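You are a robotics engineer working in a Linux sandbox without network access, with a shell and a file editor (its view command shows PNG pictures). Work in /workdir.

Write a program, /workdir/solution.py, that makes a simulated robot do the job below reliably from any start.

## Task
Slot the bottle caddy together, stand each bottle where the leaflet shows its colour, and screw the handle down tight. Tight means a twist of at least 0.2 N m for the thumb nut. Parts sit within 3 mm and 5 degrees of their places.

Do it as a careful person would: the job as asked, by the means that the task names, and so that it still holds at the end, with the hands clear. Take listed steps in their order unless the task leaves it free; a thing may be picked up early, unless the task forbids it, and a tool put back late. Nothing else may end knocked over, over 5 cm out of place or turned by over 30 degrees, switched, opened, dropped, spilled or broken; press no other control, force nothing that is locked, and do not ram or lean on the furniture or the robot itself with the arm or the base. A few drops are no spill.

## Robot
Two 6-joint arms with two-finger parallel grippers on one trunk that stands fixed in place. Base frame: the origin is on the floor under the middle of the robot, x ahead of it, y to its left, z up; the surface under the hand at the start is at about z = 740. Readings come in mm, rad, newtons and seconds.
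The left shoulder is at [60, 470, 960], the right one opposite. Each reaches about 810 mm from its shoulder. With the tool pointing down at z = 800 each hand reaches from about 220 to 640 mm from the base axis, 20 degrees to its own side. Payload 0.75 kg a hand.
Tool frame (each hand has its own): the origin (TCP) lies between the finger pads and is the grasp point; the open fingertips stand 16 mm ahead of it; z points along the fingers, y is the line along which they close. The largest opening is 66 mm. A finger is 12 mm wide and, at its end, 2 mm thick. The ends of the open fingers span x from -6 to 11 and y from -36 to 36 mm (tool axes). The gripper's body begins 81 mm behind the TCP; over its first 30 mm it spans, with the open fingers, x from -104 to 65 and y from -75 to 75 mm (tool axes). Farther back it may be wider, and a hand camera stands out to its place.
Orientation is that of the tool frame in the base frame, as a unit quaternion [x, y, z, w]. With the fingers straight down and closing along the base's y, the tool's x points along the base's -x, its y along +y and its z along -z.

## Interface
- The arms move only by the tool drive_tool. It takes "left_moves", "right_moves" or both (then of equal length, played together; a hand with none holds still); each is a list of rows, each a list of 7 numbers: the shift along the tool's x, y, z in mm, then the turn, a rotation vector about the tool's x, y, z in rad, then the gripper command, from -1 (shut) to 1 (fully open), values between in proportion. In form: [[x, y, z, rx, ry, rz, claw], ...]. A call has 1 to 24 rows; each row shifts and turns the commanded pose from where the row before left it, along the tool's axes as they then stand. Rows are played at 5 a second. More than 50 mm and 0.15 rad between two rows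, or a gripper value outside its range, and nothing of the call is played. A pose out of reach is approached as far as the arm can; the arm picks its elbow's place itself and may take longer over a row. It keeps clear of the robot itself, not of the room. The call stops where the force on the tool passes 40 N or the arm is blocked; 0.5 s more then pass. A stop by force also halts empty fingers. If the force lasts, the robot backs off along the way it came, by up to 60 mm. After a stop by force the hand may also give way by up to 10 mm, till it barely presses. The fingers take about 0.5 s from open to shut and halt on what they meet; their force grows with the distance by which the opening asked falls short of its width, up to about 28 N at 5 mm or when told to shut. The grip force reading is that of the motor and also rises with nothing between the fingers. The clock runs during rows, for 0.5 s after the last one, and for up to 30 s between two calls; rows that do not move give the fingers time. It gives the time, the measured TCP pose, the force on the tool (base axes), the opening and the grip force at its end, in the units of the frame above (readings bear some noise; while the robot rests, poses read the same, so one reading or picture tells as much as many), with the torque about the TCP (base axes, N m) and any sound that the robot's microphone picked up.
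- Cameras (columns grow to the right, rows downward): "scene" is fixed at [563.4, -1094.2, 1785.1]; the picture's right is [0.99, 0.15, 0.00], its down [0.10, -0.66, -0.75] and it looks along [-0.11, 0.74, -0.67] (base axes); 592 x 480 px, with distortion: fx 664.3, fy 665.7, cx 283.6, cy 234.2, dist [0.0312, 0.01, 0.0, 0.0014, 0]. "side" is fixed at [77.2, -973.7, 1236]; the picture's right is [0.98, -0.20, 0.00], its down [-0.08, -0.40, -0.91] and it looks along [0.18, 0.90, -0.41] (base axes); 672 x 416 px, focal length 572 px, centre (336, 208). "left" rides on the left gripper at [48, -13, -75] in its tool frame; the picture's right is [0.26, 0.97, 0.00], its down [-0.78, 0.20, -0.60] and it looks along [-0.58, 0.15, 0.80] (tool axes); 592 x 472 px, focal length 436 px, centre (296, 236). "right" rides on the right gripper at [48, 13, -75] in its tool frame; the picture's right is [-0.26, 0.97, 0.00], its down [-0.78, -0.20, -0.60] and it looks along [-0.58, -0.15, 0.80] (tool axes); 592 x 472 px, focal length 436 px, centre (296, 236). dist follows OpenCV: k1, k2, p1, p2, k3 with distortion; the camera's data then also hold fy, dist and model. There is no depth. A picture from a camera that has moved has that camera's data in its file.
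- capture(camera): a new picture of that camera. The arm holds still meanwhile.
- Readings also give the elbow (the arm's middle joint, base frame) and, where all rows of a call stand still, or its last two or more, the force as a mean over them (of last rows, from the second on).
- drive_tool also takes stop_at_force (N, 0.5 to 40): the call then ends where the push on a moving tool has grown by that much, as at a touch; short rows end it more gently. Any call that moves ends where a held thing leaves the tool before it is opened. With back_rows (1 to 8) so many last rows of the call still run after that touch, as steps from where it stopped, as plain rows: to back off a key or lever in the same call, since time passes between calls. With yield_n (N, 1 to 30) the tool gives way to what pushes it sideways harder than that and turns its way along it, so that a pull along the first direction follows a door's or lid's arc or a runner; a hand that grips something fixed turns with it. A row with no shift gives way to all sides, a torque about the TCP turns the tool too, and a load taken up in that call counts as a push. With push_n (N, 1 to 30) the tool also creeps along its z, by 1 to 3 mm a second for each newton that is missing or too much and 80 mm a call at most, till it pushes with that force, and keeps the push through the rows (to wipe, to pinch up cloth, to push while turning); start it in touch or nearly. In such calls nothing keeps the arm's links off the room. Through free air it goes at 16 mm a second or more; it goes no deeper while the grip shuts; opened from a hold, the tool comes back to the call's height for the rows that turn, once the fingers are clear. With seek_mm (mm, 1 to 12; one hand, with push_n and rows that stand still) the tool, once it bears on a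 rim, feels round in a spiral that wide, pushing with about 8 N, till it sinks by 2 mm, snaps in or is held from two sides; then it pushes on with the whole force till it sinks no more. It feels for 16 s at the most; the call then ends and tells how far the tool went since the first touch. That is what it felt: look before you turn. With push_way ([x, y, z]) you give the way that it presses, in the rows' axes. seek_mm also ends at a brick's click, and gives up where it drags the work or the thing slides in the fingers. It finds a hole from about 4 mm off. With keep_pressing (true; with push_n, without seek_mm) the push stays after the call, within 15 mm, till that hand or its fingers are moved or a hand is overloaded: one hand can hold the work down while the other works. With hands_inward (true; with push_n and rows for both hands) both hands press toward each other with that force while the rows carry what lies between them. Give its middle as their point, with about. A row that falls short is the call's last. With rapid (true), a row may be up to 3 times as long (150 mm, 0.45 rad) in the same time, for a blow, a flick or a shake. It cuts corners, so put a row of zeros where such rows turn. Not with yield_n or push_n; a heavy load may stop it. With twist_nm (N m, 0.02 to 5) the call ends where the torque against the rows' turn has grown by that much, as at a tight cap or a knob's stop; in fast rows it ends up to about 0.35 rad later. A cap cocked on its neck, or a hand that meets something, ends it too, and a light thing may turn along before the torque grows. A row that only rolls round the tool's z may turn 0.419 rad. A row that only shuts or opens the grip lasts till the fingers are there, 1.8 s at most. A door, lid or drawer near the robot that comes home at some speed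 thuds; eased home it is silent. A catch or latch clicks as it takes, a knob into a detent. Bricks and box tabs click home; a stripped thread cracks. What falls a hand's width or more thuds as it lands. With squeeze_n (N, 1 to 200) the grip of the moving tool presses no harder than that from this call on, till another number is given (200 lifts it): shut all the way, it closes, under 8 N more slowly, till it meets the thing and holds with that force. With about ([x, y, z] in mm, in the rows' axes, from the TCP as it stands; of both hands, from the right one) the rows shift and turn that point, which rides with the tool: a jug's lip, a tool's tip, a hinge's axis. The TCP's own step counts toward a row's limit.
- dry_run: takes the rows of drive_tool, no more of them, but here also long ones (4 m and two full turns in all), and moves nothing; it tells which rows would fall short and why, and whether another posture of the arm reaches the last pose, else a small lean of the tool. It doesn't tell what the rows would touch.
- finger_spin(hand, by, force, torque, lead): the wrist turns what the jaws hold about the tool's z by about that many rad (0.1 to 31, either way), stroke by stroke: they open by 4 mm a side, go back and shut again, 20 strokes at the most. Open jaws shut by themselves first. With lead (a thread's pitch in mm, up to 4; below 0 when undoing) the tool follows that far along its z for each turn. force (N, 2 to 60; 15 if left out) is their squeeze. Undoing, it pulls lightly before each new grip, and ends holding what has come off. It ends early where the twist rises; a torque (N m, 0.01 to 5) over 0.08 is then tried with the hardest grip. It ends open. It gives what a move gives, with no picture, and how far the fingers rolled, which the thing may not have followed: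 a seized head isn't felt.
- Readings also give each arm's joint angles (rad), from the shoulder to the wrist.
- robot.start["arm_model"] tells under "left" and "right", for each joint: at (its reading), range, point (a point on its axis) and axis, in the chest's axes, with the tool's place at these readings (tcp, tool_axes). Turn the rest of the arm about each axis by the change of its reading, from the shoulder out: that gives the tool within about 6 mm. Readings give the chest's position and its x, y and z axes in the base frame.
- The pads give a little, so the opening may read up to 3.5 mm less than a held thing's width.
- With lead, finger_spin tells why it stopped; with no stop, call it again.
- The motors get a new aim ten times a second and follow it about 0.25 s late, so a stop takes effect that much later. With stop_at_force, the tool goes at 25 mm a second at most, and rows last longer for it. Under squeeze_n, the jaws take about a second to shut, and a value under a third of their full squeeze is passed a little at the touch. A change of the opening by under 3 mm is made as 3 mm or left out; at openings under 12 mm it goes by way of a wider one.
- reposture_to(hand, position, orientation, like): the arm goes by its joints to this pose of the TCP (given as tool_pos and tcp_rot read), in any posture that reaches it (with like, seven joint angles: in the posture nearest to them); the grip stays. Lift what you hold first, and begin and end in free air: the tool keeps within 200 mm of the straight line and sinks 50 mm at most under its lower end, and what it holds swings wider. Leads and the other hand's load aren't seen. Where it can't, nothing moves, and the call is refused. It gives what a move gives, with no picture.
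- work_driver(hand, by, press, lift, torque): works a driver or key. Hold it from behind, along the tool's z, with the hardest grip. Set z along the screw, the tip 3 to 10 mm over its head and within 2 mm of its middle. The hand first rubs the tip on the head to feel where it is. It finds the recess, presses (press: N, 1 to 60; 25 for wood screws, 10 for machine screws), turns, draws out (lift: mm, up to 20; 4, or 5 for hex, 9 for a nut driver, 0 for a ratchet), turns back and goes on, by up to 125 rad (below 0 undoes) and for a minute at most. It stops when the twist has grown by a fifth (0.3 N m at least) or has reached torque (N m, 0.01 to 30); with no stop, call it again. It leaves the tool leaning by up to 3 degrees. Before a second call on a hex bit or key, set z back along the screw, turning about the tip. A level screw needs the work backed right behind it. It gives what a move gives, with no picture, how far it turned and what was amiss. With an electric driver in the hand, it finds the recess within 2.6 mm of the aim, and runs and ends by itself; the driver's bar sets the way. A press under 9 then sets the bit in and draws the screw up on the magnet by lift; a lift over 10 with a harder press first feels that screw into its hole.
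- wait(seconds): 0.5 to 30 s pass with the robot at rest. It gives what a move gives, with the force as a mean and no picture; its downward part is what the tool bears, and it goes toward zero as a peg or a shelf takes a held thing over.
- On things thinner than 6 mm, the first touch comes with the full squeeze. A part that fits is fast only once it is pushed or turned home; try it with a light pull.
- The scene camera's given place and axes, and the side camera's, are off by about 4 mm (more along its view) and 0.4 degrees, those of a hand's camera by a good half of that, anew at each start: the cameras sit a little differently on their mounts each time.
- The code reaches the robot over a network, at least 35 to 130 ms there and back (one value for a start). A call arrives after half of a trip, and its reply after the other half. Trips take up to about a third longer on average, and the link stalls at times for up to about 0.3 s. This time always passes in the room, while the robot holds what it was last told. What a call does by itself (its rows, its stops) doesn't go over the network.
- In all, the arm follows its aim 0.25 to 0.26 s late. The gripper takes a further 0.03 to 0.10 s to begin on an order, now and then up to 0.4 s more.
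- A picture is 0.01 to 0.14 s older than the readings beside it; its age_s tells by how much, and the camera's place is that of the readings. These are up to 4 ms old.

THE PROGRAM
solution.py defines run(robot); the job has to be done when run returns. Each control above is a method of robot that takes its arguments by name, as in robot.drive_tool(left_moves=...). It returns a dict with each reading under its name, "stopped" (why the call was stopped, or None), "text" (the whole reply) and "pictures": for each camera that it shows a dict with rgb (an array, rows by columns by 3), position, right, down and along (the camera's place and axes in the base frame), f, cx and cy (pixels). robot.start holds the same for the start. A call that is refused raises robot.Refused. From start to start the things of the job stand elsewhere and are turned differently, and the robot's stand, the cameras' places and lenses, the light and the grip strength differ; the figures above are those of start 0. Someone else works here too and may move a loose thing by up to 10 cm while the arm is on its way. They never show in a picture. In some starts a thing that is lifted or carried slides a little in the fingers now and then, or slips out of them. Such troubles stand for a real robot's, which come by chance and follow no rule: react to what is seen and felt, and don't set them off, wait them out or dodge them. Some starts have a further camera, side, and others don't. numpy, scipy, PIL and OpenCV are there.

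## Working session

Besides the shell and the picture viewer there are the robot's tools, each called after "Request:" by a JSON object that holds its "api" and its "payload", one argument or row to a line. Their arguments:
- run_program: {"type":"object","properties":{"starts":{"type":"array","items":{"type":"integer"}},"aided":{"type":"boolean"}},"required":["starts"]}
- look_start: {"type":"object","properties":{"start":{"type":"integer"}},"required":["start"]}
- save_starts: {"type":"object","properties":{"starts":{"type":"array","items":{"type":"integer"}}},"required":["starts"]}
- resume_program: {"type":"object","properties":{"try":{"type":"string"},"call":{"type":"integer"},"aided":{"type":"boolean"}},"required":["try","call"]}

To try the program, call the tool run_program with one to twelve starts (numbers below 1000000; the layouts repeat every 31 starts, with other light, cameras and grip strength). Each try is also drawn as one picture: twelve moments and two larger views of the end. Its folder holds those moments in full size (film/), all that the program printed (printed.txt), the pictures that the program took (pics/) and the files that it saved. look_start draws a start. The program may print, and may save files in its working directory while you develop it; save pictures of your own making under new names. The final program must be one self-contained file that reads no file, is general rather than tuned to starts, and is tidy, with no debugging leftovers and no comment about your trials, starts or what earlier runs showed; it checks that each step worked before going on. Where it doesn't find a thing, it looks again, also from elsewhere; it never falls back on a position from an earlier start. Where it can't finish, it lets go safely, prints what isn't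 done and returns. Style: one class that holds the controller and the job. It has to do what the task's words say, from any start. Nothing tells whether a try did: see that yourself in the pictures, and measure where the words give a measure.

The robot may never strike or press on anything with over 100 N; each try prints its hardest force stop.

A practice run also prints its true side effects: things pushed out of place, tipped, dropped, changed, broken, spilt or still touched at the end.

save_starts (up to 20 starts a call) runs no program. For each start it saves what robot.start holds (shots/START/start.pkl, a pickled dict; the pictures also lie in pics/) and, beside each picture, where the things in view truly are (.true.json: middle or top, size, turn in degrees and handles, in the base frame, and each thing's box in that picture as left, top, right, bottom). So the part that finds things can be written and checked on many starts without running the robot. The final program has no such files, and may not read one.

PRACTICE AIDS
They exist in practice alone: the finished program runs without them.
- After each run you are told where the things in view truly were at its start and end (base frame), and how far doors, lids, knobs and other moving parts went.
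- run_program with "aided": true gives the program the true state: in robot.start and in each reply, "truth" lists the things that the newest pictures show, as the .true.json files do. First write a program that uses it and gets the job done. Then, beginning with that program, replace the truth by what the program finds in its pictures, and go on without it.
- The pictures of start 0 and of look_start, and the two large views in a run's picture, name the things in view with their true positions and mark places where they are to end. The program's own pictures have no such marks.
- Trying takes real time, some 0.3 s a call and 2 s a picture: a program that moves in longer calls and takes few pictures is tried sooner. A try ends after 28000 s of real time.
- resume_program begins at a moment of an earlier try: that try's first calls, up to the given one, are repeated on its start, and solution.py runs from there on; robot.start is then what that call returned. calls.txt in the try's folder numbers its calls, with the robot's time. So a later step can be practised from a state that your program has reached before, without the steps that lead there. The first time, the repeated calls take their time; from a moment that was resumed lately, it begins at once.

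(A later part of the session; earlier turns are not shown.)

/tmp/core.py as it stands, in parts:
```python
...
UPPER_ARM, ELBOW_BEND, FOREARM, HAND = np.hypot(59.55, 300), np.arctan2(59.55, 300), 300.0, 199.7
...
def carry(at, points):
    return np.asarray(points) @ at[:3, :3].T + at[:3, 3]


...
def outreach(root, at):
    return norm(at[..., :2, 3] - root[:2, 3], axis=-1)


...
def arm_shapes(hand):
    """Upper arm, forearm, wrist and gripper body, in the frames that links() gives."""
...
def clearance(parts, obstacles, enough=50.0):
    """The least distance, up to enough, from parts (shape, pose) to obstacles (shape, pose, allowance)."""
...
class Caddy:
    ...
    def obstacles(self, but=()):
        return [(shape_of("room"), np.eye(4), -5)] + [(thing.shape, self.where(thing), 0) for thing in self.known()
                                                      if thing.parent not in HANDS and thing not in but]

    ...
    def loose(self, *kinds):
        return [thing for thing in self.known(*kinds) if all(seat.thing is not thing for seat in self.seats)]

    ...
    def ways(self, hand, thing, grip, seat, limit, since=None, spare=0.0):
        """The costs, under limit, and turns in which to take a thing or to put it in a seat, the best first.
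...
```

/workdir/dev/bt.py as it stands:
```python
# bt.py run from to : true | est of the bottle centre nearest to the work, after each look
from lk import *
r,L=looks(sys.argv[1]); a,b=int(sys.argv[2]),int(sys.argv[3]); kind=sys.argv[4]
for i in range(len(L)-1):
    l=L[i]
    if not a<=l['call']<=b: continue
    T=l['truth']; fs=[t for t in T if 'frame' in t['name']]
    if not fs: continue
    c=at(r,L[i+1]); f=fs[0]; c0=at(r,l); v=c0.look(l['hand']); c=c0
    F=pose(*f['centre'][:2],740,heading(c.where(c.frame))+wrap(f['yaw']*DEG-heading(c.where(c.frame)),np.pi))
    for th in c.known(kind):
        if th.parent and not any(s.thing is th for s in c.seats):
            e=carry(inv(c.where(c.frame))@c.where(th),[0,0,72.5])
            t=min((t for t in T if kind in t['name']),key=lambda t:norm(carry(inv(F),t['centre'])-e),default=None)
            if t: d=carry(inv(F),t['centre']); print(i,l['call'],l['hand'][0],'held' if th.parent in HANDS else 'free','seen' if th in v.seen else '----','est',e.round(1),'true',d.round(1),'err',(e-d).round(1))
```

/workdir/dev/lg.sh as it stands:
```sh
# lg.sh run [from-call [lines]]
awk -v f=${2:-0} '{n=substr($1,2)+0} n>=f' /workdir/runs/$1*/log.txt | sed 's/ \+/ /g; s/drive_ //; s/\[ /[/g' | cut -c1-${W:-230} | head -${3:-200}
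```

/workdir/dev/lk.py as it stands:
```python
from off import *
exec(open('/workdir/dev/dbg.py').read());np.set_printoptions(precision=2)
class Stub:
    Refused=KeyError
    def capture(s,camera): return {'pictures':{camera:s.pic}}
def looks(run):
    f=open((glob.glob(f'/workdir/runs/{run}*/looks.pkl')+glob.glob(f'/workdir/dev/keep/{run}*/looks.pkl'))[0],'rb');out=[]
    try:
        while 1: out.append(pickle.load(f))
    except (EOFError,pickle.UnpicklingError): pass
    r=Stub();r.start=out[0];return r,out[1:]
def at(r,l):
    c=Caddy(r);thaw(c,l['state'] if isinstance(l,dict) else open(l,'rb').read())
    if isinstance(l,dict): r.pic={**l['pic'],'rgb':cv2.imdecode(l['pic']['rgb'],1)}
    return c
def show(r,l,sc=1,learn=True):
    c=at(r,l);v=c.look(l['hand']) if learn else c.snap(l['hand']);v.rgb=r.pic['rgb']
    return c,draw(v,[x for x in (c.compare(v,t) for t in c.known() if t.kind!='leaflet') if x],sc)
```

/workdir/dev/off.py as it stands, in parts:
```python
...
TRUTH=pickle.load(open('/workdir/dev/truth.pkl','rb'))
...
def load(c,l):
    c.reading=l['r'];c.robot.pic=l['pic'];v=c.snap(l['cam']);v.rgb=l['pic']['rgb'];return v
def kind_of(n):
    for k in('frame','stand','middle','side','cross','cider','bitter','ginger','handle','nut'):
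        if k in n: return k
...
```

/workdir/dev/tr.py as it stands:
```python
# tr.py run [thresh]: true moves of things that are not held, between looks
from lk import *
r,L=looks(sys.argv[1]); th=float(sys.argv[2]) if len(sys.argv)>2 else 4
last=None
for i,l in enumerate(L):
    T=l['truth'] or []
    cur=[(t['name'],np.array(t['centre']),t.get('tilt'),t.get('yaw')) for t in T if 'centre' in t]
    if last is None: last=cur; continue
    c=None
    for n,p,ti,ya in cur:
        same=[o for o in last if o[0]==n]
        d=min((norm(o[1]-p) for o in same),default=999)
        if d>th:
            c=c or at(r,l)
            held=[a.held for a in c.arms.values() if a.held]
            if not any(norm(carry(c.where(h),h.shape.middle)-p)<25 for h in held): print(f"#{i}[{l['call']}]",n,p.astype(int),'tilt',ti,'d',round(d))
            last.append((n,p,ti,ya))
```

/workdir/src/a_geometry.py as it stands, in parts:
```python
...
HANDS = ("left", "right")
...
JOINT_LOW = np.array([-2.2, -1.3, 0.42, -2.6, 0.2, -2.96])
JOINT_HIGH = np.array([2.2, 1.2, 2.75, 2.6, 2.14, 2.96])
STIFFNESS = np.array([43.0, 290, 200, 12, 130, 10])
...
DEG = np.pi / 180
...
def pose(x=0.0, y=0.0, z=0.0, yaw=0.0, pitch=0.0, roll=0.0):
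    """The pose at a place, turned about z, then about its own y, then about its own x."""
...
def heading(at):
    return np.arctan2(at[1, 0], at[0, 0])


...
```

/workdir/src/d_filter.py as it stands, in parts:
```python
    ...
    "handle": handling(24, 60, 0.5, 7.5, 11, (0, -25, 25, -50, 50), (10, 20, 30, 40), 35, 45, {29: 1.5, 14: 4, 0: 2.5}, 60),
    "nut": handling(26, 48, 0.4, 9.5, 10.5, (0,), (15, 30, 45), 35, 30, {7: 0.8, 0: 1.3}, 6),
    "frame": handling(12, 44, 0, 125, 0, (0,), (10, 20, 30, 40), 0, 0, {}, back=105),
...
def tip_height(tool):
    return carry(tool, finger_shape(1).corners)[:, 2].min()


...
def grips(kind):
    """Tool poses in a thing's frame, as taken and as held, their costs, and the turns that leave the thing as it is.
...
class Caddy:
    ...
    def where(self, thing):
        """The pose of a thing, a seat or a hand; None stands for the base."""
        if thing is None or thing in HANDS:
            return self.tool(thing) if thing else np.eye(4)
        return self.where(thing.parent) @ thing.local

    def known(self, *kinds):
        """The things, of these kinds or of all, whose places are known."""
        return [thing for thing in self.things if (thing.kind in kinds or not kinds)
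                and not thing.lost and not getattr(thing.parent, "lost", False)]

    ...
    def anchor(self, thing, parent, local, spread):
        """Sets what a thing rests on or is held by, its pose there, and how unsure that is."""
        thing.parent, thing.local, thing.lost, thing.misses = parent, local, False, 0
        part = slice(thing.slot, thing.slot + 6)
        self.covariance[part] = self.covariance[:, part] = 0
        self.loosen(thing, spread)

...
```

Request:
{"api": "run_program", "payload": {
  "starts": [225,221,216,217,218,219,220,222],
  "aided": true
}}

```text
start 225: the program ran to its end; ended at 1465 s after 959 calls; force stops 0; side effects: none; picture: runs/040_start225/film.png
truly, at the start (base frame, mm): caddy frame middle [390.0, 40.0, 834.0], turned -90.0 degrees; side board middle [204.0, 325.0, 779.0], turned -83.0 degrees; side board middle [242.0, 330.0, 779.0], turned -83.0 degrees; middle board middle [280.0, 335.0, 779.0], turned -83.0 degrees; cross board middle [318.0, 339.0, 779.0], turned -83.0 degrees; cross board middle [355.0, 344.0, 779.0], turned -83.0 degrees; bitter stubby bottle middle [442.0, -187.0, 812.0], turned -102.0 degrees; bitter stubby bottle middle [407.0, -434.0, 812.0], turned 153.0 degrees; cider stubby bottle middle [238.0, -324.0, 812.0], turned -56.0 degrees; cider stubby bottle middle [231.0, 55.0, 812.0], turned -37.0 degrees; ginger stubby bottle middle [270.0, -200.0, 812.0], turned 113.0 degrees; ginger stubby bottle middle [447.0, -286.0, 812.0], turned 53.0 degrees; handle bar middle [453.0, 428.0, 747.0], turned 91.0 degrees; thumb nut middle [227.0, -70.0, 747.0], turned -117.0 degrees; thumb nut middle [522.0, -24.0, 747.0], turned 143.0 degrees; board stand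 middle [280.0, 335.0, 751.0], turned -83.0 degrees
truly, at the end (base frame, mm): caddy frame middle [318.0, -31.0, 834.0], turned -115.0 degrees; side board middle [256.0, -1.0, 783.0], turned -115.0 degrees; side board middle [380.0, -61.0, 783.0], turned 65.0 degrees; middle board middle [318.0, -31.0, 783.0], turned -116.0 degrees; cross board middle [332.0, -1.0, 783.0], turned -26.0 degrees; cross board middle [303.0, -62.0, 783.0], turned -26.0 degrees; bitter stubby bottle middle [316.0, 46.0, 824.0], turned -38.0 degrees; bitter stubby bottle middle [319.0, -106.0, 824.0], turned -157.0 degrees; cider stubby bottle middle [349.0, -44.0, 824.0], turned -27.0 degrees; cider stubby bottle middle [287.0, -17.0, 824.0], turned -153.0 degrees; ginger stubby bottle middle [259.0, -77.0, 824.0], turned 42.0 degrees; ginger stubby bottle middle [379.0, 17.0, 824.0], turned 73.0 degrees; handle bar middle [319.0, -31.0, 912.0], turned 65.0 degrees; thumb nut middle [270.0, -131.0, 927.0], turned -137.0 degrees; thumb nut middle [366.0, 70.0, 927.0], turned 11.0 degrees; board stand middle [312.0, 336.0, 751.0], turned -83.0 degrees
Trouble: the cider slipped out of the left hand
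The caddy is assembled, filled and screwed tight.
bottles -0.8,-1.2|-0.4,0.0  2.0,0.1|1.3,0.4  0.6,0.8|0.9,0.4  0.6,0.3|0.4,1.4  0.3,-0.2|1.4,0.0  1.6,0.1|1.3,-1.0 twists [0.34, 0.27, 0.38]
calls 959 looks 384 cpu 200

start 221: the program ran to its end; ended at 1559 s after 1004 calls; force stops 0; side effects: none; picture: runs/040_start221/film.png
truly, at the start (base frame, mm): caddy frame middle [441.0, 127.0, 834.0], turned -101.0 degrees; side board middle [227.0, 393.0, 779.0], turned -104.0 degrees; side board middle [264.0, 384.0, 779.0], turned -104.0 degrees; middle board middle [301.0, 374.0, 779.0], turned -104.0 degrees; cross board middle [338.0, 365.0, 779.0], turned -104.0 degrees; cross board middle [375.0, 356.0, 779.0], turned -104.0 degrees; bitter stubby bottle middle [367.0, -205.0, 812.0], turned 100.0 degrees; bitter stubby bottle middle [478.0, -244.0, 812.0], turned -34.0 degrees; cider stubby bottle middle [549.0, -341.0, 812.0], turned 87.0 degrees; cider stubby bottle middle [642.0, -108.0, 812.0], turned -162.0 degrees; ginger stubby bottle middle [495.0, -94.0, 812.0], turned 154.0 degrees; ginger stubby bottle middle [320.0, -96.0, 812.0], turned 140.0 degrees; handle bar middle [460.0, 425.0, 747.0], turned 103.0 degrees; thumb nut middle [236.0, 83.0, 747.0], turned 137.0 degrees; thumb nut middle [306.0, -211.0, 747.0], turned -15.0 degrees; board stand middle [301.0, 374.0, 751.0], turned -104.0 degrees
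truly, at the end (base frame, mm): caddy frame middle [347.0, -40.0, 834.0], turned -102.0 degrees; side board middle [280.0, -25.0, 783.0], turned -102.0 degrees; side board middle [413.0, -55.0, 783.0], turned -102.0 degrees; middle board middle [346.0, -40.0, 783.0], turned -102.0 degrees; cross board middle [339.0, -73.0, 783.0], turned -13.0 degrees; cross board middle [354.0, -7.0, 783.0], turned 168.0 degrees; bitter stubby bottle middle [328.0, 35.0, 824.0], turned 164.0 degrees; bitter stubby bottle middle [366.0, -113.0, 824.0], turned 28.0 degrees; cider stubby bottle middle [380.0, -48.0, 824.0], turned 135.0 degrees; cider stubby bottle middle [313.0, -33.0, 824.0], turned 170.0 degrees; ginger stubby bottle middle [395.0, 19.0, 824.0], turned -158.0 degrees; ginger stubby bottle middle [297.0, -98.0, 824.0], turned 82.0 degrees; handle bar middle [347.0, -41.0, 912.0], turned 77.0 degrees; thumb nut middle [370.0, 69.0, 927.0], turned -167.0 degrees; thumb nut middle [323.0, -148.0, 927.0], turned 48.0 degrees; board stand middle [311.0, 372.0, 751.0], turned -103.0 degrees
The caddy is assembled, filled and screwed tight.
bottles 0.8,-1.3|1.0,-0.1  0.6,-0.8|0.2,-0.7  -0.1,0.1|-0.5,-0.2  -1.0,-0.3|-1.4,-0.2  0.0,0.2|0.3,0.7  -0.5,-1.7|-0.9,-2.8 twists [0.25, 0.3, 0.29, 0.19, 0.18, 0.24, 0.18, 0.28, 0.27, 0.26, 0.29, 0.24, 0.26, 0.23]
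calls 1004 looks 320 cpu 166

start 216: the program ran to its end; ended at 1665 s after 1109 calls; force stops 0; side effects: none; picture: runs/040_start216/film.png
truly, at the start (base frame, mm): caddy frame middle [503.0, -15.0, 834.0], turned 20.0 degrees; side board middle [374.0, 263.0, 779.0], turned -99.0 degrees; side board middle [411.0, 257.0, 779.0], turned -99.0 degrees; middle board middle [449.0, 251.0, 779.0], turned -99.0 degrees; cross board middle [486.0, 245.0, 779.0], turned -99.0 degrees; cross board middle [524.0, 239.0, 779.0], turned -99.0 degrees; bitter stubby bottle middle [405.0, -260.0, 812.0], turned -124.0 degrees; bitter stubby bottle middle [441.0, -376.0, 812.0], turned -31.0 degrees; cider stubby bottle middle [356.0, -555.0, 812.0], turned -167.0 degrees; cider stubby bottle middle [345.0, -409.0, 812.0], turned -20.0 degrees; ginger stubby bottle middle [272.0, -183.0, 812.0], turned 171.0 degrees; ginger stubby bottle middle [569.0, -190.0, 812.0], turned 28.0 degrees; handle bar middle [598.0, 315.0, 747.0], turned 90.0 degrees; thumb nut middle [283.0, -91.0, 747.0], turned -70.0 degrees; thumb nut middle [323.0, 134.0, 747.0], turned -81.0 degrees; board stand middle [449.0, 251.0, 751.0], turned -99.0 degrees
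truly, at the end (base frame, mm): caddy frame middle [318.0, -60.0, 834.0], turned 100.0 degrees; side board middle [385.0, -47.0, 783.0], turned -80.0 degrees; side board middle [251.0, -72.0, 783.0], turned -79.0 degrees; middle board middle [318.0, -60.0, 783.0], turned -79.0 degrees; cross board middle [312.0, -26.0, 783.0], turned 10.0 degrees; cross board middle [324.0, -93.0, 783.0], turned 10.0 degrees; bitter stubby bottle middle [273.0, 1.0, 824.0], turned -26.0 degrees; bitter stubby bottle middle [365.0, -121.0, 824.0], turned 57.0 degrees; cider stubby bottle middle [285.0, -65.0, 824.0], turned -125.0 degrees; cider stubby bottle middle [352.0, -53.0, 824.0], turned 18.0 degrees; ginger stubby bottle middle [340.0, 14.0, 824.0], turned -148.0 degrees; ginger stubby bottle middle [296.0, -131.0, 824.0], turned -49.0 degrees; handle bar middle [319.0, -61.0, 912.0], turned 100.0 degrees; thumb nut middle [338.0, -169.0, 927.0], turned 17.0 degrees; thumb nut middle [298.0, 49.0, 927.0], turned -158.0 degrees; board stand middle [444.0, 252.0, 751.0], turned -99.0 degrees
Trouble: the middle has shifted too far in the fingers
The caddy is assembled, filled and screwed tight.
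bottles -0.6,0.9|-1.0,0.7  -0.9,0.5|-0.8,0.6  0.8,0.8|0.2,1.7  -0.1,0.1|0.1,0.3  -0.8,0.5|-1.1,0.5  -2.1,-0.1|-1.9,0.0 twists [0.38, 0.04, 0.3, 0.38]
calls 1109 looks 464 cpu 209

start 217: the program ran to its end; ended at 1314 s after 831 calls; force stops 0; side effects: none; picture: runs/040_start217/film.png
truly, at the start (base frame, mm): caddy frame middle [486.0, 37.0, 834.0], turned -19.0 degrees; side board middle [370.0, 377.0, 779.0], turned -132.0 degrees; side board middle [398.0, 351.0, 779.0], turned -132.0 degrees; middle board middle [426.0, 326.0, 779.0], turned -132.0 degrees; cross board middle [455.0, 300.0, 779.0], turned -132.0 degrees; cross board middle [483.0, 274.0, 779.0], turned -132.0 degrees; bitter stubby bottle middle [228.0, -113.0, 812.0], turned 144.0 degrees; bitter stubby bottle middle [408.0, -333.0, 812.0], turned 175.0 degrees; cider stubby bottle middle [286.0, -319.0, 812.0], turned 32.0 degrees; cider stubby bottle middle [302.0, -194.0, 812.0], turned 152.0 degrees; ginger stubby bottle middle [467.0, -221.0, 812.0], turned 164.0 degrees; ginger stubby bottle middle [271.0, -481.0, 812.0], turned 110.0 degrees; handle bar middle [570.0, 298.0, 747.0], turned -104.0 degrees; thumb nut middle [411.0, -115.0, 747.0], turned 161.0 degrees; thumb nut middle [259.0, 109.0, 747.0], turned 87.0 degrees; board stand middle [426.0, 326.0, 751.0], turned -132.0 degrees
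truly, at the end (base frame, mm): caddy frame middle [352.0, -72.0, 834.0], turned -77.0 degrees; side board middle [418.0, -57.0, 783.0], turned 103.0 degrees; side board middle [286.0, -87.0, 783.0], turned 103.0 degrees; middle board middle [352.0, -72.0, 783.0], turned 103.0 degrees; cross board middle [345.0, -39.0, 783.0], turned -167.0 degrees; cross board middle [360.0, -105.0, 783.0], turned -167.0 degrees; bitter stubby bottle middle [305.0, -14.0, 824.0], turned -128.0 degrees; bitter stubby bottle middle [401.0, -129.0, 824.0], turned -96.0 degrees; cider stubby bottle middle [319.0, -79.0, 824.0], turned 60.0 degrees; cider stubby bottle middle [386.0, -64.0, 824.0], turned -163.0 degrees; ginger stubby bottle middle [369.0, 2.0, 824.0], turned -123.0 degrees; ginger stubby bottle middle [335.0, -146.0, 824.0], turned 78.0 degrees; handle bar middle [353.0, -73.0, 912.0], turned 103.0 degrees; thumb nut middle [377.0, -180.0, 927.0], turned 82.0 degrees; thumb nut middle [327.0, 36.0, 927.0], turned -11.0 degrees; board stand middle [424.0, 327.0, 751.0], turned -133.0 degrees
The caddy is assembled, filled and screwed tight.
bottles -0.6,0.0|-0.1,0.9  -1.7,-0.5|-0.6,0.3  -1.0,-0.1|-1.4,0.9  0.6,0.6|0.9,1.3  -0.0,-1.3|-0.3,-0.8  -0.2,0.0|0.3,0.8 twists [0.38, 0.25, 0.32, 0.31, 0.26, 0.24, 0.28, 0.24]
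calls 831 looks 274 cpu 143

start 218: the program ran to its end; ended at 1293 s after 769 calls; force stops 0; side effects: none; picture: runs/040_start218/film.png
truly, at the start (base frame, mm): caddy frame middle [442.0, 146.0, 834.0], turned -90.0 degrees; side board middle [292.0, 410.0, 779.0], turned -92.0 degrees; side board middle [330.0, 408.0, 779.0], turned -92.0 degrees; middle board middle [368.0, 407.0, 779.0], turned -92.0 degrees; cross board middle [406.0, 406.0, 779.0], turned -92.0 degrees; cross board middle [444.0, 405.0, 779.0], turned -92.0 degrees; bitter stubby bottle middle [448.0, -134.0, 812.0], turned 160.0 degrees; bitter stubby bottle middle [558.0, -200.0, 812.0], turned 99.0 degrees; cider stubby bottle middle [322.0, -235.0, 812.0], turned -107.0 degrees; cider stubby bottle middle [508.0, -352.0, 812.0], turned -96.0 degrees; ginger stubby bottle middle [358.0, -145.0, 812.0], turned 90.0 degrees; ginger stubby bottle middle [329.0, -363.0, 812.0], turned -166.0 degrees; handle bar middle [562.0, 393.0, 747.0], turned -84.0 degrees; thumb nut middle [602.0, 194.0, 747.0], turned -56.0 degrees; thumb nut middle [276.0, 94.0, 747.0], turned 23.0 degrees; board stand middle [368.0, 407.0, 751.0], turned -92.0 degrees
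truly, at the end (base frame, mm): caddy frame middle [338.0, -65.0, 834.0], turned -89.0 degrees; side board middle [406.0, -63.0, 783.0], turned -89.0 degrees; side board middle [270.0, -66.0, 783.0], turned -89.0 degrees; middle board middle [338.0, -65.0, 783.0], turned -89.0 degrees; cross board middle [339.0, -99.0, 783.0], turned -178.0 degrees; cross board middle [337.0, -31.0, 783.0], turned -179.0 degrees; bitter stubby bottle middle [374.0, -131.0, 824.0], turned -124.0 degrees; bitter stubby bottle middle [302.0, 2.0, 824.0], turned 176.0 degrees; cider stubby bottle middle [304.0, -67.0, 824.0], turned -88.0 degrees; cider stubby bottle middle [373.0, -63.0, 824.0], turned -50.0 degrees; ginger stubby bottle middle [370.0, 4.0, 824.0], turned 152.0 degrees; ginger stubby bottle middle [306.0, -134.0, 824.0], turned 152.0 degrees; handle bar middle [338.0, -66.0, 912.0], turned -89.0 degrees; thumb nut middle [341.0, -176.0, 927.0], turned -145.0 degrees; thumb nut middle [335.0, 46.0, 927.0], turned -76.0 degrees; board stand middle [368.0, 407.0, 751.0], turned -92.0 degrees
The caddy is assembled, filled and screwed tight.
bottles -0.7,0.7|-1.4,1.0  0.8,-0.1|1.4,-0.0  -1.6,-0.3|-1.4,0.8  -0.1,-0.7|0.4,-0.8  -0.2,-0.1|-0.4,-0.8  0.5,0.6|0.4,0.8 twists [0.34, 0.25, 0.36]
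calls 769 looks 289 cpu 149

start 219: the program ran to its end; ended at 1412 s after 870 calls; force stops 0; side effects: none; picture: runs/040_start219/film.png
truly, at the start (base frame, mm): caddy frame middle [479.0, 170.0, 834.0], turned -59.0 degrees; side board middle [286.0, 471.0, 779.0], turned -81.0 degrees; side board middle [323.0, 477.0, 779.0], turned -81.0 degrees; middle board middle [361.0, 483.0, 779.0], turned -81.0 degrees; cross board middle [398.0, 489.0, 779.0], turned -81.0 degrees; cross board middle [436.0, 495.0, 779.0], turned -81.0 degrees; bitter stubby bottle middle [277.0, -155.0, 812.0], turned -8.0 degrees; bitter stubby bottle middle [395.0, -239.0, 812.0], turned -18.0 degrees; cider stubby bottle middle [607.0, -273.0, 812.0], turned -109.0 degrees; cider stubby bottle middle [310.0, -7.0, 812.0], turned 5.0 degrees; ginger stubby bottle middle [505.0, -194.0, 812.0], turned 7.0 degrees; ginger stubby bottle middle [590.0, -32.0, 812.0], turned 40.0 degrees; handle bar middle [503.0, 506.0, 747.0], turned -92.0 degrees; thumb nut middle [234.0, 403.0, 747.0], turned 140.0 degrees; thumb nut middle [415.0, -143.0, 747.0], turned -121.0 degrees; board stand middle [361.0, 483.0, 751.0], turned -81.0 degrees
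truly, at the end (base frame, mm): caddy frame middle [337.0, -20.0, 834.0], turned -92.0 degrees; side board middle [404.0, -23.0, 783.0], turned -92.0 degrees; side board middle [268.0, -17.0, 783.0], turned -92.0 degrees; middle board middle [336.0, -20.0, 783.0], turned -92.0 degrees; cross board middle [336.0, -54.0, 783.0], turned 178.0 degrees; cross board middle [338.0, 14.0, 783.0], turned 178.0 degrees; bitter stubby bottle middle [306.0, 50.0, 824.0], turned 70.0 degrees; bitter stubby bottle middle [367.0, -89.0, 824.0], turned 52.0 degrees; cider stubby bottle middle [371.0, -21.0, 824.0], turned -65.0 degrees; cider stubby bottle middle [302.0, -19.0, 824.0], turned 18.0 degrees; ginger stubby bottle middle [373.0, 47.0, 824.0], turned 61.0 degrees; ginger stubby bottle middle [301.0, -87.0, 824.0], turned -71.0 degrees; handle bar middle [337.0, -21.0, 912.0], turned -92.0 degrees; thumb nut middle [341.0, 91.0, 927.0], turned -19.0 degrees; thumb nut middle [332.0, -131.0, 927.0], turned -168.0 degrees; board stand middle [360.0, 483.0, 751.0], turned -81.0 degrees
Trouble: the ginger slipped out of the right hand
Trouble: the nut slipped out of the left hand
The caddy is assembled, filled and screwed tight.
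bottles -0.7,1.0|-0.2,1.0  -0.4,-0.4|0.2,-0.0  1.2,0.0|0.9,-0.6  0.3,0.8|0.1,1.6  0.3,-0.7|-0.2,-0.4  0.6,0.9|0.2,0.4 twists [0.33, 0.4]
calls 870 looks 332 cpu 159

start 220: the program ran to its end; ended at 1271 s after 766 calls; force stops 0; side effects: none; picture: runs/040_start220/film.png
truly, at the start (base frame, mm): caddy frame middle [485.0, 244.0, 834.0], turned 103.0 degrees; side board middle [246.0, 462.0, 779.0], turned -77.0 degrees; side board middle [283.0, 471.0, 779.0], turned -77.0 degrees; middle board middle [320.0, 480.0, 779.0], turned -77.0 degrees; cross board middle [357.0, 489.0, 779.0], turned -77.0 degrees; cross board middle [394.0, 497.0, 779.0], turned -77.0 degrees; bitter stubby bottle middle [570.0, -296.0, 812.0], turned -128.0 degrees; bitter stubby bottle middle [389.0, -74.0, 812.0], turned -106.0 degrees; cider stubby bottle middle [465.0, -192.0, 812.0], turned -141.0 degrees; cider stubby bottle middle [301.0, 205.0, 812.0], turned 164.0 degrees; ginger stubby bottle middle [338.0, 117.0, 812.0], turned -139.0 degrees; ginger stubby bottle middle [539.0, -3.0, 812.0], turned 98.0 degrees; handle bar middle [468.0, 580.0, 747.0], turned -62.0 degrees; thumb nut middle [590.0, 112.0, 747.0], turned -98.0 degrees; thumb nut middle [317.0, -66.0, 747.0], turned -162.0 degrees; board stand middle [320.0, 480.0, 751.0], turned -77.0 degrees
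truly, at the end (base frame, mm): caddy frame middle [362.0, -17.0, 834.0], turned 100.0 degrees; side board middle [295.0, -28.0, 783.0], turned 100.0 degrees; side board middle [429.0, -5.0, 783.0], turned -80.0 degrees; middle board middle [362.0, -17.0, 783.0], turned -80.0 degrees; cross board middle [368.0, -50.0, 783.0], turned -170.0 degrees; cross board middle [356.0, 17.0, 783.0], turned -170.0 degrees; bitter stubby bottle middle [407.0, -79.0, 824.0], turned -59.0 degrees; bitter stubby bottle middle [317.0, 45.0, 824.0], turned -21.0 degrees; cider stubby bottle middle [396.0, -10.0, 824.0], turned -88.0 degrees; cider stubby bottle middle [328.0, -22.0, 824.0], turned 141.0 degrees; ginger stubby bottle middle [385.0, 57.0, 824.0], turned -115.0 degrees; ginger stubby bottle middle [341.0, -88.0, 824.0], turned -163.0 degrees; handle bar middle [363.0, -18.0, 912.0], turned -80.0 degrees; thumb nut middle [655.0, 46.0, 747.0], turned -99.0 degrees; thumb nut middle [381.0, -126.0, 927.0], turned 112.0 degrees; board stand middle [320.0, 480.0, 751.0], turned -77.0 degrees
Trouble: no hand can take the nut to its place
Trouble: no hand can take the nut to its place
Trouble: no hand can take the nut to its place
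Trouble: no hand can take the nut to its place
Trouble: no hand can take the nut to its place
Not in place: nut.
bottles -0.6,0.5|-1.0,0.7  -0.2,-0.4|-1.0,-0.4  0.5,-0.3|0.9,-0.4  -0.1,-0.3|-0.9,0.4  -1.0,0.6|-0.9,1.5  -1.0,0.3|-1.7,1.0 twists [0.34]
calls 766 looks 303 cpu 145

start 222: the program ran to its end; ended at 1493 s after 906 calls; force stops 0; side effects: none; picture: runs/040_start222/film.png
truly, at the start (base frame, mm): caddy frame middle [489.0, -120.0, 834.0], turned -104.0 degrees; side board middle [393.0, 230.0, 779.0], turned -117.0 degrees; side board middle [427.0, 212.0, 779.0], turned -117.0 degrees; middle board middle [461.0, 195.0, 779.0], turned -117.0 degrees; cross board middle [494.0, 177.0, 779.0], turned -117.0 degrees; cross board middle [528.0, 160.0, 779.0], turned -117.0 degrees; bitter stubby bottle middle [346.0, -399.0, 812.0], turned 112.0 degrees; bitter stubby bottle middle [407.0, -545.0, 812.0], turned 81.0 degrees; cider stubby bottle middle [632.0, -310.0, 812.0], turned 176.0 degrees; cider stubby bottle middle [633.0, -189.0, 812.0], turned -72.0 degrees; ginger stubby bottle middle [364.0, -287.0, 812.0], turned -156.0 degrees; ginger stubby bottle middle [269.0, -517.0, 812.0], turned 3.0 degrees; handle bar middle [649.0, 214.0, 747.0], turned 91.0 degrees; thumb nut middle [356.0, -138.0, 747.0], turned 60.0 degrees; thumb nut middle [339.0, -193.0, 747.0], turned 153.0 degrees; board stand middle [461.0, 195.0, 751.0], turned -117.0 degrees
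truly, at the end (base frame, mm): caddy frame middle [377.0, -41.0, 834.0], turned -91.0 degrees; side board middle [308.0, -41.0, 783.0], turned -91.0 degrees; side board middle [445.0, -43.0, 783.0], turned -91.0 degrees; middle board middle [377.0, -42.0, 783.0], turned -91.0 degrees; cross board middle [377.0, -9.0, 783.0], turned -1.0 degrees; cross board middle [376.0, -76.0, 783.0], turned -1.0 degrees; bitter stubby bottle middle [344.0, 27.0, 824.0], turned 156.0 degrees; bitter stubby bottle middle [408.0, -110.0, 824.0], turned 139.0 degrees; cider stubby bottle middle [411.0, -41.0, 824.0], turned -137.0 degrees; cider stubby bottle middle [344.0, -41.0, 824.0], turned -86.0 degrees; ginger stubby bottle middle [412.0, 27.0, 824.0], turned -97.0 degrees; ginger stubby bottle middle [341.0, -109.0, 824.0], turned 137.0 degrees; handle bar middle [378.0, -43.0, 912.0], turned 89.0 degrees; thumb nut middle [374.0, -152.0, 927.0], turned -50.0 degrees; thumb nut middle [379.0, 70.0, 927.0], turned 40.0 degrees
Trouble: the cider slipped out of the right hand
Trouble: the nut slipped out of the right hand
Trouble: the nut slipped out of the right hand
The caddy is assembled, filled and screwed tight.
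bottles -1.1,-0.1|-0.6,-0.0  0.1,1.0|0.6,1.0  -0.1,-1.1|0.4,-1.8  0.4,-0.2|0.6,-0.2  -1.6,-0.0|-0.6,-0.2  0.1,-0.0|0.6,-0.8 twists [0.33, 0.34]
calls 906 looks 344 cpu 161
```

```bash
cd /workdir/dev && grep -E "^\[[0-9]+\] (PICK|DELIVER|PARK|park|FILL|FIND|find)" ../runs/040_start220/log.txt | grep -i "nut\|find" | sed 's/ \+/ /g' | awk '{n=substr($1,2)+0} n>35' | cut -c1-90 | head -20; ./py tr.py 040_start220 20 | grep nut; cat > /tmp/s.py <<'E'
from lk import *
r,L=looks('040_start220'); c=at(r,'/workdir/runs/040_start220/state_end.bin')
t=c.loose('nut')[0]; G=grips('nut'); print(c.where(t)[:3,3],[outreach(a.root,c.where(t)) for a in c.arms.values()])
for g in G.tools:
    W=(c.where(t)@G.turns@g@[0,0,-HAND,1])[:,:3]
    print(round(np.degrees(np.arcsin(g[0,2]))),g[:3,3],round(tip_height(g),1),norm(W-c.arms['left'].root[:3,3],axis=1).min().round(),carry(g,arm_shapes('left')[3].corners)[:,2].min().round(),[round(x[0]) for x in c.ways('left',t,g,None,200)])
E
./py /tmp/s.py
```

```text
[82] PARK nut[320.1 -64.7 740.2] 
[82] PICK nut138 right lean0 cost0 at[320.1 -64.7]
[89] DELIVER right nut[ 520. -400. 740.]
[539] FILL nut[ 385.2 -124.6 925.6]
[539] PICK nut138 right lean0 cost3 at[ 520.2 -401.6]
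[548] DELIVER right nut[ 385.2 -124.6 925.6]
[628] FILL nut[348.7 94.5 925.5]
[628] PARK nut[595.5 112.1 739.8] 
[628] PICK nut144 left lean30 cost3 at[595.5 112.1]
[636] FIND nut[595.5 112.1 739.8] 
[636] find -> True
[636] PICK nut144 left lean45 cost9 at[633.5 72.5]
[677] FILL nut[348.5 94.4 925.5]
[677] PARK nut[657.2 46.1 740.6] 
[706] FILL nut[348.5 94.3 925.6]
[706] PARK nut[657.7 45.9 740.7] 
[735] FILL nut[348.6 94.3 925.6]
[735] PARK nut[657.9 45.8 740.7] 
[764] FILL nut[348.6 94.3 925.6]
[764] PARK nut[658.1 45.7 740.6] 
#243[633] thumb nut [631  71 747] tilt 0 d 58
#244[636] thumb nut [655  46 747] tilt 0 d 35
[658.14  45.74 740.62] [732.4792327338638, 782.8575591632167]
0 [-0.  0. 20.] 4.0 733.0 91.0 []
15 [-1.59  0.   20.15] 2.5 680.0 72.0 []
30 [-3.3   0.   20.61] 2.5 631.0 50.0 []
45 [-5.17  0.   19.82] 2.5 590.0 24.0 []
-15 [ 3.84  0.   19.34] 3.4 678.0 83.0 []
-30 [ 7.2   0.   17.47] 2.6 627.0 46.0 []
```

```bash
cd /workdir && n=$(grep -m1 "TWIST" runs/040_start221/log.txt | sed 's/^\[\([0-9]*\)\].*/\1/'); awk -v f=$((n-12)) '{n=substr($1,2)+0} n>=f' runs/040_start221/log.txt | awk '/TWIST/{printf "\nT: "; on=1; next} /twist ->/{on=0; next} /STOP/{s=$0; sub(/.*Mz/,"Mz",s); printf "\n%s", substr(s,1,150)} on{for(i=1;i<=NF;i++){if($i=="Mz")m=$(i+1); if($i=="g")g=$(i+1); if($i=="w")w=$(i+1)}; printf "%s/%s ",m,w; G=g} END{print G}' | cut -c1-220; ls runs/040_start221
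```

```text
Mz -0.06 g 19.5 w 20.1 STOP stopped in row 13 (left hand): the torque grew by the amount asked; the commanded pose is now the measured one 
T: 0.11/24.8 0.03/24.5 0.11/24.5 0.16/24.5 0.2/24.5 0.22/24.5 0.25/24.5 0.21/24.8 0.23/24.8 0.09/24.5 0.08/24.1 0.14/24.1 0.17/23.8 
T: 0.08/24.8 0.06/24.5 0.1/24.5 0.15/24.5 0.29/24.5 0.3/24.5 0.28/24.5 0.26/24.8 0.22/24.8 0.15/24.8 0.06/24.5 0.09/24.1 0.19/24.1 
T: 0.11/25.2 0.11/24.8 0.06/24.8 0.06/24.5 0.17/24.5 0.24/24.5 0.29/24.5 0.26/24.8 0.19/24.8 0.22/24.8 0.04/24.5 0.05/24.5 0.08/24.1 
T: 0.09/25.2 0.08/24.8 0.02/24.5 0.15/24.5 0.16/24.5 0.14/24.5 0.19/24.5 0.19/24.5 0.19/24.5 0.06/24.5 0.02/24.1 0.11/23.8 0.14/23.8 
T: 0.05/23.8 0.11/23.5 0.17/23.5 0.18/23.5 -0.07/20.1 
T: 0.15/25.2 0.07/24.8 0.07/24.5 0.11/24.5 0.13/24.5 0.11/24.5 0.2/24.5 0.24/24.5 0.23/24.5 0.22/24.8 0.1/24.1 0.1/24.1 0.11/23.8 
T: 0.05/24.1 0.11/24.1 0.12/23.8 0.18/23.8 0.18/23.8 0.0/23.5 -0.02/22.8 
Mz -0.01 g 20.5 w 24.5 STOP stopped in row 9 (right hand): the torque grew by the amount asked; the commanded pose is now the measured one 
T: 0.15/25.2 0.13/25.2 0.05/24.8 0.02/24.8 0.08/24.5 0.15/24.5 0.26/24.5 0.28/24.8 0.24/24.8 0.19/25.2 0.18/25.2 0.11/25.2 0.16/25.2 
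T: 0.17/25.2 0.11/25.2 0.09/25.2 0.02/24.8 0.06/24.5 0.09/24.5 0.19/24.5 0.27/24.5 0.25/24.8 0.21/24.8 0.16/25.2 0.13/25.2 0.12/25.2 
T: 0.18/25.2 0.11/25.2 0.1/25.2 0.09/24.8 0.03/24.5 0.15/24.5 0.25/24.5 0.26/24.5 0.25/24.8 0.21/24.8 0.17/25.2 0.16/25.2 0.11/25.2 
T: 0.16/25.2 0.14/25.2 0.12/25.2 0.08/24.8 0.05/24.5 0.11/24.5 0.15/24.5 0.19/24.5 0.26/24.5 0.29/24.8 0.25/24.8 0.19/25.2 0.04/24.5 
T: 0.23/24.8 0.1/24.5 0.13/24.1 0.14/23.8 0.13/23.8 0.24/23.8 0.02/23.5 0.11/23.5 0.01/22.4 
T: 0.16/25.2 0.21/25.2 0.11/25.2 0.02/24.8 0.07/24.5 0.1/24.5 0.15/24.5 0.16/24.5 0.21/24.5 0.26/24.5 0.21/24.5 0.14/24.5 0.11/24.1 
T: 0.23/24.8 0.05/24.5 0.13/24.1 0.11/24.1 0.12/23.8 0.19/23.8 0.21/23.8 0.14/23.5 -0.04/22.4 20.7
calls.txt
film
film.png
log.txt
looks.pkl
moves.pkl
pics
printed.txt
solution.py
state_0_recover.bin
state_106_fill.bin
state_113_deliver.bin
state_138_fill.bin
state_146_deliver.bin
state_168_fill.bin
state_177_deliver.bin
state_198_drag.bin
state_198_make_workplace.bin
state_213_fill.bin
state_220_deliver.bin
state_241_fill.bin
state_249_deliver.bin
state_270_fill.bin
state_270_make_workplace.bin
state_280_deliver.bin
state_298_centre.bin
state_314_fill.bin
state_322_deliver.bin
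state_32_make_workplace.bin
state_345_centre.bin
state_361_fill.bin
state_369_deliver.bin
state_387_centre.bin
state_391_fill.bin
state_400_deliver.bin
state_420_centre.bin
state_424_fill.bin
state_42_park.bin
state_432_deliver.bin
state_461_centre.bin
state_465_fill.bin
state_472_deliver.bin
state_496_centre.bin
state_50_deliver.bin
state_554_fill.bin
state_564_deliver.bin
state_583_fill.bin
state_593_deliver.bin
state_60_park.bin
state_610_screw.bin
state_66_deliver.bin
state_76_park.bin
state_784_fill.bin
state_784_park.bin
state_792_deliver.bin
state_800_fill.bin
state_806_deliver.bin
state_821_screw.bin
state_82_deliver.bin
state_92_drag.bin
state_end.bin
```

```bash
cd /workdir/dev && W=170 bash lg.sh 040_start220 628 34 | grep -v "^\[6[0-9]*\] r "; cat > /tmp/s.py <<'E'
from off import *
s=pickle.load(open('/workdir/shots/8/start.pkl','rb')); print(s['arm_model']['left']['range'])
o=[(round(min(np.hypot(t['centre'][0]-60,t['centre'][1]-y) for y in (470,-470))),t['name'][:9],k) for k in range(31) for t in TRUTH[k] if kind_of(t['name']) not in (None,'stand')]
print(sorted(o)[::-1][:22]); print([x for x in sorted(o)[::-1] if 'nut' in x[1]][:6],[x for x in sorted(o)[::-1] if 'handle' in x[1]][:6])
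E
./py /tmp/s.py
```

```text
[628] look#242 r fra73/60 han81/75 mid76/64 cid55/76 bit61/55 gin67/66 nut73/88 | moved []
[628] screw -> True
[628] deliver -> True
[628] misfit nut h186 [0.4 -5.4] tilt 0.0
[628] FILL nut[348.7 94.5 925.5]
[628] PARK nut[595.5 112.1 739.8] 
[628] PICK nut144 left lean30 cost3 at[595.5 112.1]
[631] l 2 t1056 [241.8 448.6 1097.3] F [-0.9 0.5 0.2] Mz -0.06 g 0.0 w 48.0 
[632] l 17 t1061 [565.6 125.5 809.1] F [-2. 1. 0.4] Mz 0.01 g 0.1 w 48.0 
[633] look#243 l !nut46/88 | moved []
[634] l 2 t1062 [566. 126.2 808.8] F [-1.9 1.2 0.3] Mz -0.02 g 0.2 w 66.0 
[635] l 9 t1064 [416.2 175.4 996.1] F [3.5 -2.9 0.1] Mz -0.03 g 0.1 w 66.0 
[636] FIND nut[595.5 112.1 739.8] 
[636] find -> True
[636] pick -> False
[636] PICK nut144 left lean45 cost9 at[633.5 72.5]
[637] l 2 t1066 [415.1 175.2 995.9] F [3.2 -1.7 0.3] Mz 0.02 g 0.1 w 48.0 
[638] l 10 t1069 [587.2 83. 797.8] F [-2.5 2.7 0.7] Mz 0.07 g 0.1 w 48.0 
[639] look#245 l nut72/91 | moved ['nut[23.3 -25.3 0.1 0. 0.2 0. ]']
[640] l 6 t1071 [619.2 54.5 788.9] F [-2.8 3.1 1.3] Mz -0.04 g 0.1 w 48.0 
[641] look#246 l nut70/90 | moved []
[642] l 8 t1072 [637.6 49.7 767.9] F [-3.8 3.7 1.8] Mz -0.02 g 0.1 w 48.0 left hand out of reach, approached as far as the arm can: row 5 (row 5: joint 2 at its end (1 is
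[643] repost l 0 t1073 [637.2 50. 767.1] F [4.1 -3. -0.9] Mz 0.04 g 0.0 w 48.0 
[644] l 7 t1075 [637.3 49.6 802.3] F [5.2 -4.6 -3. ] Mz -0.07 g 0.1 w 48.0 
[644] pick -> False
[644] park -> False
[644] fill RAISED no hand can take the nut to its place
[644] RECOVER
[645] l 9 t1078 [586.6 82.8 799.1] F [3.8 -3.3 -3. ] Mz 0.08 g 0.1 w 48.0 
[645] SURVEY 
[646] l 22 t1083 [202. 493.5 1108.5] F [1.3 -0.3 1.8] Mz 0.01 g 0.2 w 48.0 
[647] l 2 t1084 [201.7 493.4 1108.5] F [0.6 0.3 0.9] Mz 0.04 g 0.1 w 66.0 
[[-3.05433, 3.05433], [-1.81514, 1.22173], [0.0, 0.0], [0.03491, 3.10669], [-3.05433, 3.05433], [-1.8326, 2.19911], [-3.05433, 3.05433]]
[(714, 'bitter st', 22), (708, 'thumb nut', 11), (705, 'cider stu', 27), (703, 'thumb nut', 29), (695, 'cider stu', 15), (693, 'thumb nut', 13), (688, 'ginger st', 2), (688, 'bitter st', 29), (686, 'caddy fra', 23), (685, 'cider stu', 4), (685, 'bitter st', 14), (683, 'ginger st', 14), (682, 'caddy fra', 15), (680, 'bitter st', 23), (677, 'handle ba', 10), (674, 'ginger st', 22), (669, 'ginger st', 3), (665, 'caddy fra', 11), (664, 'caddy fra', 10), (662, 'bitter st', 20), (657, 'caddy fra', 12), (653, 'cider stu', 11)]
[(708, 'thumb nut', 11), (703, 'thumb nut', 29), (693, 'thumb nut', 13), (646, 'thumb nut', 7), (642, 'thumb nut', 8), (640, 'thumb nut', 3)] [(677, 'handle ba', 10), (652, 'handle ba', 26), (650, 'handle ba', 9), (642, 'handle ba', 5), (640, 'handle ba', 13), (638, 'handle ba', 18)]
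```

```bash
cd /workdir/dev && ./py bt.py 040_start221 478 556 ginger | cut -c1-110 | sed 's/ \+/ /g; s/\[ /[/g' | awk '{print $1,$2,$3,$4,$5,$7,$8,"T",$11,$12}' | paste - - ; grep -c "" ../runs/040_start221/log.txt; for r in ../runs/039_* ../runs/040_*; do awk '/CENTRE/{n=0;on=1} on&&/misfit/&&prev~/look/&&open{n++; last=$0} /drive_/{open=($NF>40)} {prev=$0} /centre ->/{on=0; sub(/.*\[ */,"",last); split(last,a," "); printf "%d:%s ",n,a[1]} END{print ""}' $r/log.txt; done
```

```text
208 478 r held seen [67.4 -34. T [67.5 -33.7	209 480 l held seen [67.8 -33.6 T [67.5 -33.7
210 481 r held seen [67.7 -33.7 T [67.5 -33.7	211 483 l held seen [66.5 -33.9 T [66.5 -33.9
212 484 r held seen [66.5 -33.7 T [66.5 -33.9	213 486 l held seen [67.1 -35.2 T [67.7 -34.7
214 487 r held seen [67.3 -35.2 T [67.7 -34.7	215 489 l held seen [66.9 -33.9 T true [67.5
216 490 r held seen [66.9 -33.8 T true [67.5	217 492 l held seen [67.3 -34.1 T [67.5 -33.7
218 493 r held seen [67.4 -34. T [67.5 -33.7	219 495 l held seen [66.3 -34. T [67.5 -33.7
220 496 r held seen [66.5 -33.9 T [67.5 -33.7	221 499 l free seen [67.7 -32. T [67.5 -33.7
222 500 r free ---- [67.7 -32. T [67.5 -33.7	223 504 l held seen [67.7 -35.5 T [67.9 -35.7
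224 505 r held seen [67.8 -35.6 T [67.9 -35.7	225 507 l held seen [67.3 -34.2 T [67.7 -34.7
226 508 r held seen [67.3 -33.8 T [67.7 -34.7	227 510 l held seen [66.7 -34.9 T [67.7 -34.7
228 511 r held seen [66.7 -35. T [67.7 -34.7	229 514 l free seen [68.6 -33.6 T true [68.9
230 515 r free seen [68.6 -35.6 T [68.9 -35.5	231 519 l held seen [66.1 -35. T [66.7 -34.9
232 520 r held seen [66.3 -34.7 T [66.7 -34.9	233 522 l held seen [65.3 -34.8 T [65.7 -35.1
234 523 r held seen [65.4 -34.7 T [65.7 -35.1	235 526 l free seen [66.4 -32.9 T [66.7 -34.9
236 527 r free ---- [66.4 -32.9 T [66.7 -34.9	237 531 l held seen [65.4 -34.9 T [65.7 -35.1
238 532 r held seen [65.4 -34.7 T [65.7 -35.1	239 534 l held seen [64.3 -35.5 T [64.8 -35.3
240 535 r held seen [64.3 -35.7 T [64.8 -35.3	241 538 l free seen [65.9 -34. T true [65.9
242 539 r free ---- [65.9 -34. T true [65.9	243 543 l held seen [66. -37.2 T [66.1 -37.1
244 544 r held seen [66.1 -36.9 T [66.1 -37.1	245 546 l held seen [66.5 -35.1 T [66.9 -35.9
246 547 r held seen [66.5 -35.1 T [66.9 -35.9	247 549 l held seen [65.3 -35. T [65.7 -35.1
248 550 r held seen [65.2 -35.1 T [65.7 -35.1	249 553 l free seen [67.3 -33.9 T [66.9 -35.9
250 554 r free ---- [67.3 -33.9 T [66.9 -35.9	
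1272
1:0.9 1:1.3 2:0.8 1:0.9 3:1.1 
6:1.5 1:1. 2:0.5 1:0.6 1:1.1 1:0.6 
1:0.7 2:0.1 1:0.6 1:0.5 1:0.7 1:0.9 
1:1.1 1:0.8 5:1.3 6:1.7 5:0.2 1:0.3 
1:0.9 1:1.3 1:1.2 1:0.7 1:0.6 3:1.3 
4:1.3 2:0.8 2:1.3 1:0.1 6:0.9 4:0.2 
1:0.8 1:0.5 2:1.2 1:1. 3:0.6 2:0.6 
1:0.1 1:0.6 1:0.7 1:1.1 2:0.6 1:0.5 
4:1. 6:2.6 1:1.3 1:0.9 2:0.1 2:1. 5:1.3 
1:0.6 1:0.8 1:1.2 1:0.7 1:1. 1:0.2 
1:1.2 2:1. 1:0.9 1:0.9 2:0.2 2:0.8 
1:0.2 2:1.2 1:0.4 1:1. 2:0.9 1:0.9 
1:0.9 1:1. 2:0.6 1:0.6 1:0.9 1:0.5 
2:0.8 2:1.3 1:0.5 1:1. 1:0.3 5:0.7 
1:1.2 3:0.7 1:0.9 1:0.5 4:1.7 1:0.3 
6:1.5 2:0.8 2:0.3 2:1.2 3:1.2 2:0.6 
```

```bash
cd /workdir && for r in runs/03[1-9]_* runs/04*; do [ -f $r/log.txt ] && awk -v r=$(basename $r) '/PICK|DRAG/{p=$0; k=NR} /SURVEY|RECOVER/{k=-99} /FIND/{ if(NR-k<16){sub(/ +/," ",p); print r, substr(p,1,60), "| FIND", $3} k=-99} /look#/&&NR-k<10{ if(match($0,/moved.*[\[ ]-?[2-9][0-9]\./)) print r, substr(p,1,60), "|", substr($0,index($0,"moved"),70)}' $r/log.txt; done | sed 's/ \+/ /g' | cut -c1-150; ls -d runs/03[1-9]_* runs/04* | wc -l
```

```text
031_start101 [178] PICK cross84 left lean23 cost13 at[319.4 338.6] | moved ['cro[ -4.6 -1. -22.8 -1.5 6.2 -0.6]']
031_start115 [650] PICK nut138 left lean45 cost9 at[389.9 289.1] | FIND nut[389.9
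031_start115 [659] PICK nut138 left lean45 cost9 at[407.8 237.4] | moved ['nut[ 8.2 -29.1 1.1 -0. 0.2 0. ]']
033_start147 [86] PICK nut144 right lean15 cost2 at[359.2 14.2] | FIND nut[359.2
034_start180 [193] PICK side66 left lean0 cost6 at[235.8 356.5] | moved ['sid[ -1.6 -7.4 -27.2 -9.7 -4.6 0.6]']
034_start180 [1339] PICK nut144 left lean30 cost5 at[574. 170.9] | FIND nut[574.
035_start147 [893] PICK nut138 left lean15 cost2 at[559.4 131.3] | FIND nut[559.4
035_start184 [773] PICK nut138 right lean0 cost2 at[ 459.1 -282.7] | FIND nut[
039_start213 [882] PICK nut138 left lean0 cost4 at[340.5 558.7] | FIND nut[340.5
040_start218 [249] PICK cross90 left lean23 cost8 at[445.9 405. ] | moved ['cid[ 1.6 -23.4 -3.3 -0.3 0.4 0. ]']
040_start218 [293] PICK cider102 right lean15 cost1 at[ 516.1 -375.7] | moved ['cid[-0.4 22.6 2.7 -0. -0.4 -0. ]']
040_start218 [548] PICK nut144 left lean30 cost5 at[605.4 194.9] | FIND nut[605.4
040_start220 [238] PICK cross84 left lean30 cost11 at[365.1 490.2] | moved ['gin[ 4.4 24.7 -0.8 -0.1 0. 0. ]']
040_start220 [628] PICK nut144 left lean30 cost3 at[595.5 112.1] | FIND nut[595.5
040_start220 [636] PICK nut144 left lean45 cost9 at[633.5 72.5] | moved ['nut[ 23.3 -25.3 0.1 0. 0.2 0. ]']
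55
```

```bash
cd /workdir/dev && sed -i 's/(0,), (15, 30, 45), 35, 30/(0,), (15, 30, 45, 52), 35, 30/' ../src/d_filter.py && sed -i 's/JOINT_HIGH = np.array(\[2.2, 1.2,/JOINT_HIGH = np.array([2.2, 1.22,/' ../src/a_geometry.py && cat > dz.py <<'E'
from lk import *
r,L=looks(sys.argv[1]); c=at(r,f'/workdir/runs/{sys.argv[1]}/state_end.bin')
t=c.known('nut')[-1]
for s in c.seats:
    if s.thing is t: s.thing=None
print('frame',c.where(c.frame)[:2,3],heading(c.where(c.frame))/DEG)
for x in range(700,190,-20):
    row=''
    for y in range(400,-300,-20):
        c.anchor(t,None,pose(x,y,740),0)
        if clearance([(t.shape,pose(x,y,741))],c.obstacles([t]),3)<1: row+='#'; continue
        if x>540 and min(outreach(a.root,t.local) for a in c.arms.values())<680: row+=' '; continue
        k=min((w[0] for h in HANDS for g in grips('nut').tools for w in c.ways(h,t,g,None,45)),default=99)
        row+='X' if k>45 else 'x' if k>25 else '.' if k>10 else ' '
    print(x,row,flush=True)
E
timeout 570 ./py dz.py 040_start220
```

```text
frame [366.65 -15.27] -80.70819535435997
700     #          XXXXXXXXXXX         
680  ####           .XXXXXXX           
660 ###              .XXXXX            
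640 #                  XX              
620                                    
600                                    
580                                    
560                                    
540                                    
520                      ..            
500                     .XXxx          
480                   .XXXXXXx#        
460                 .XXX#######        
440               #############        
420               #############        
400               ##############       
380               .#############       
360                #############       
340 #              #############       
320 #              #############       
300 #              #############       
280 #              #########XXXX       
260 #              X##XXXXXXXXX        
240 #               .XX..              
220                  .                 
200 ...             XXXxXX  .x..       
```

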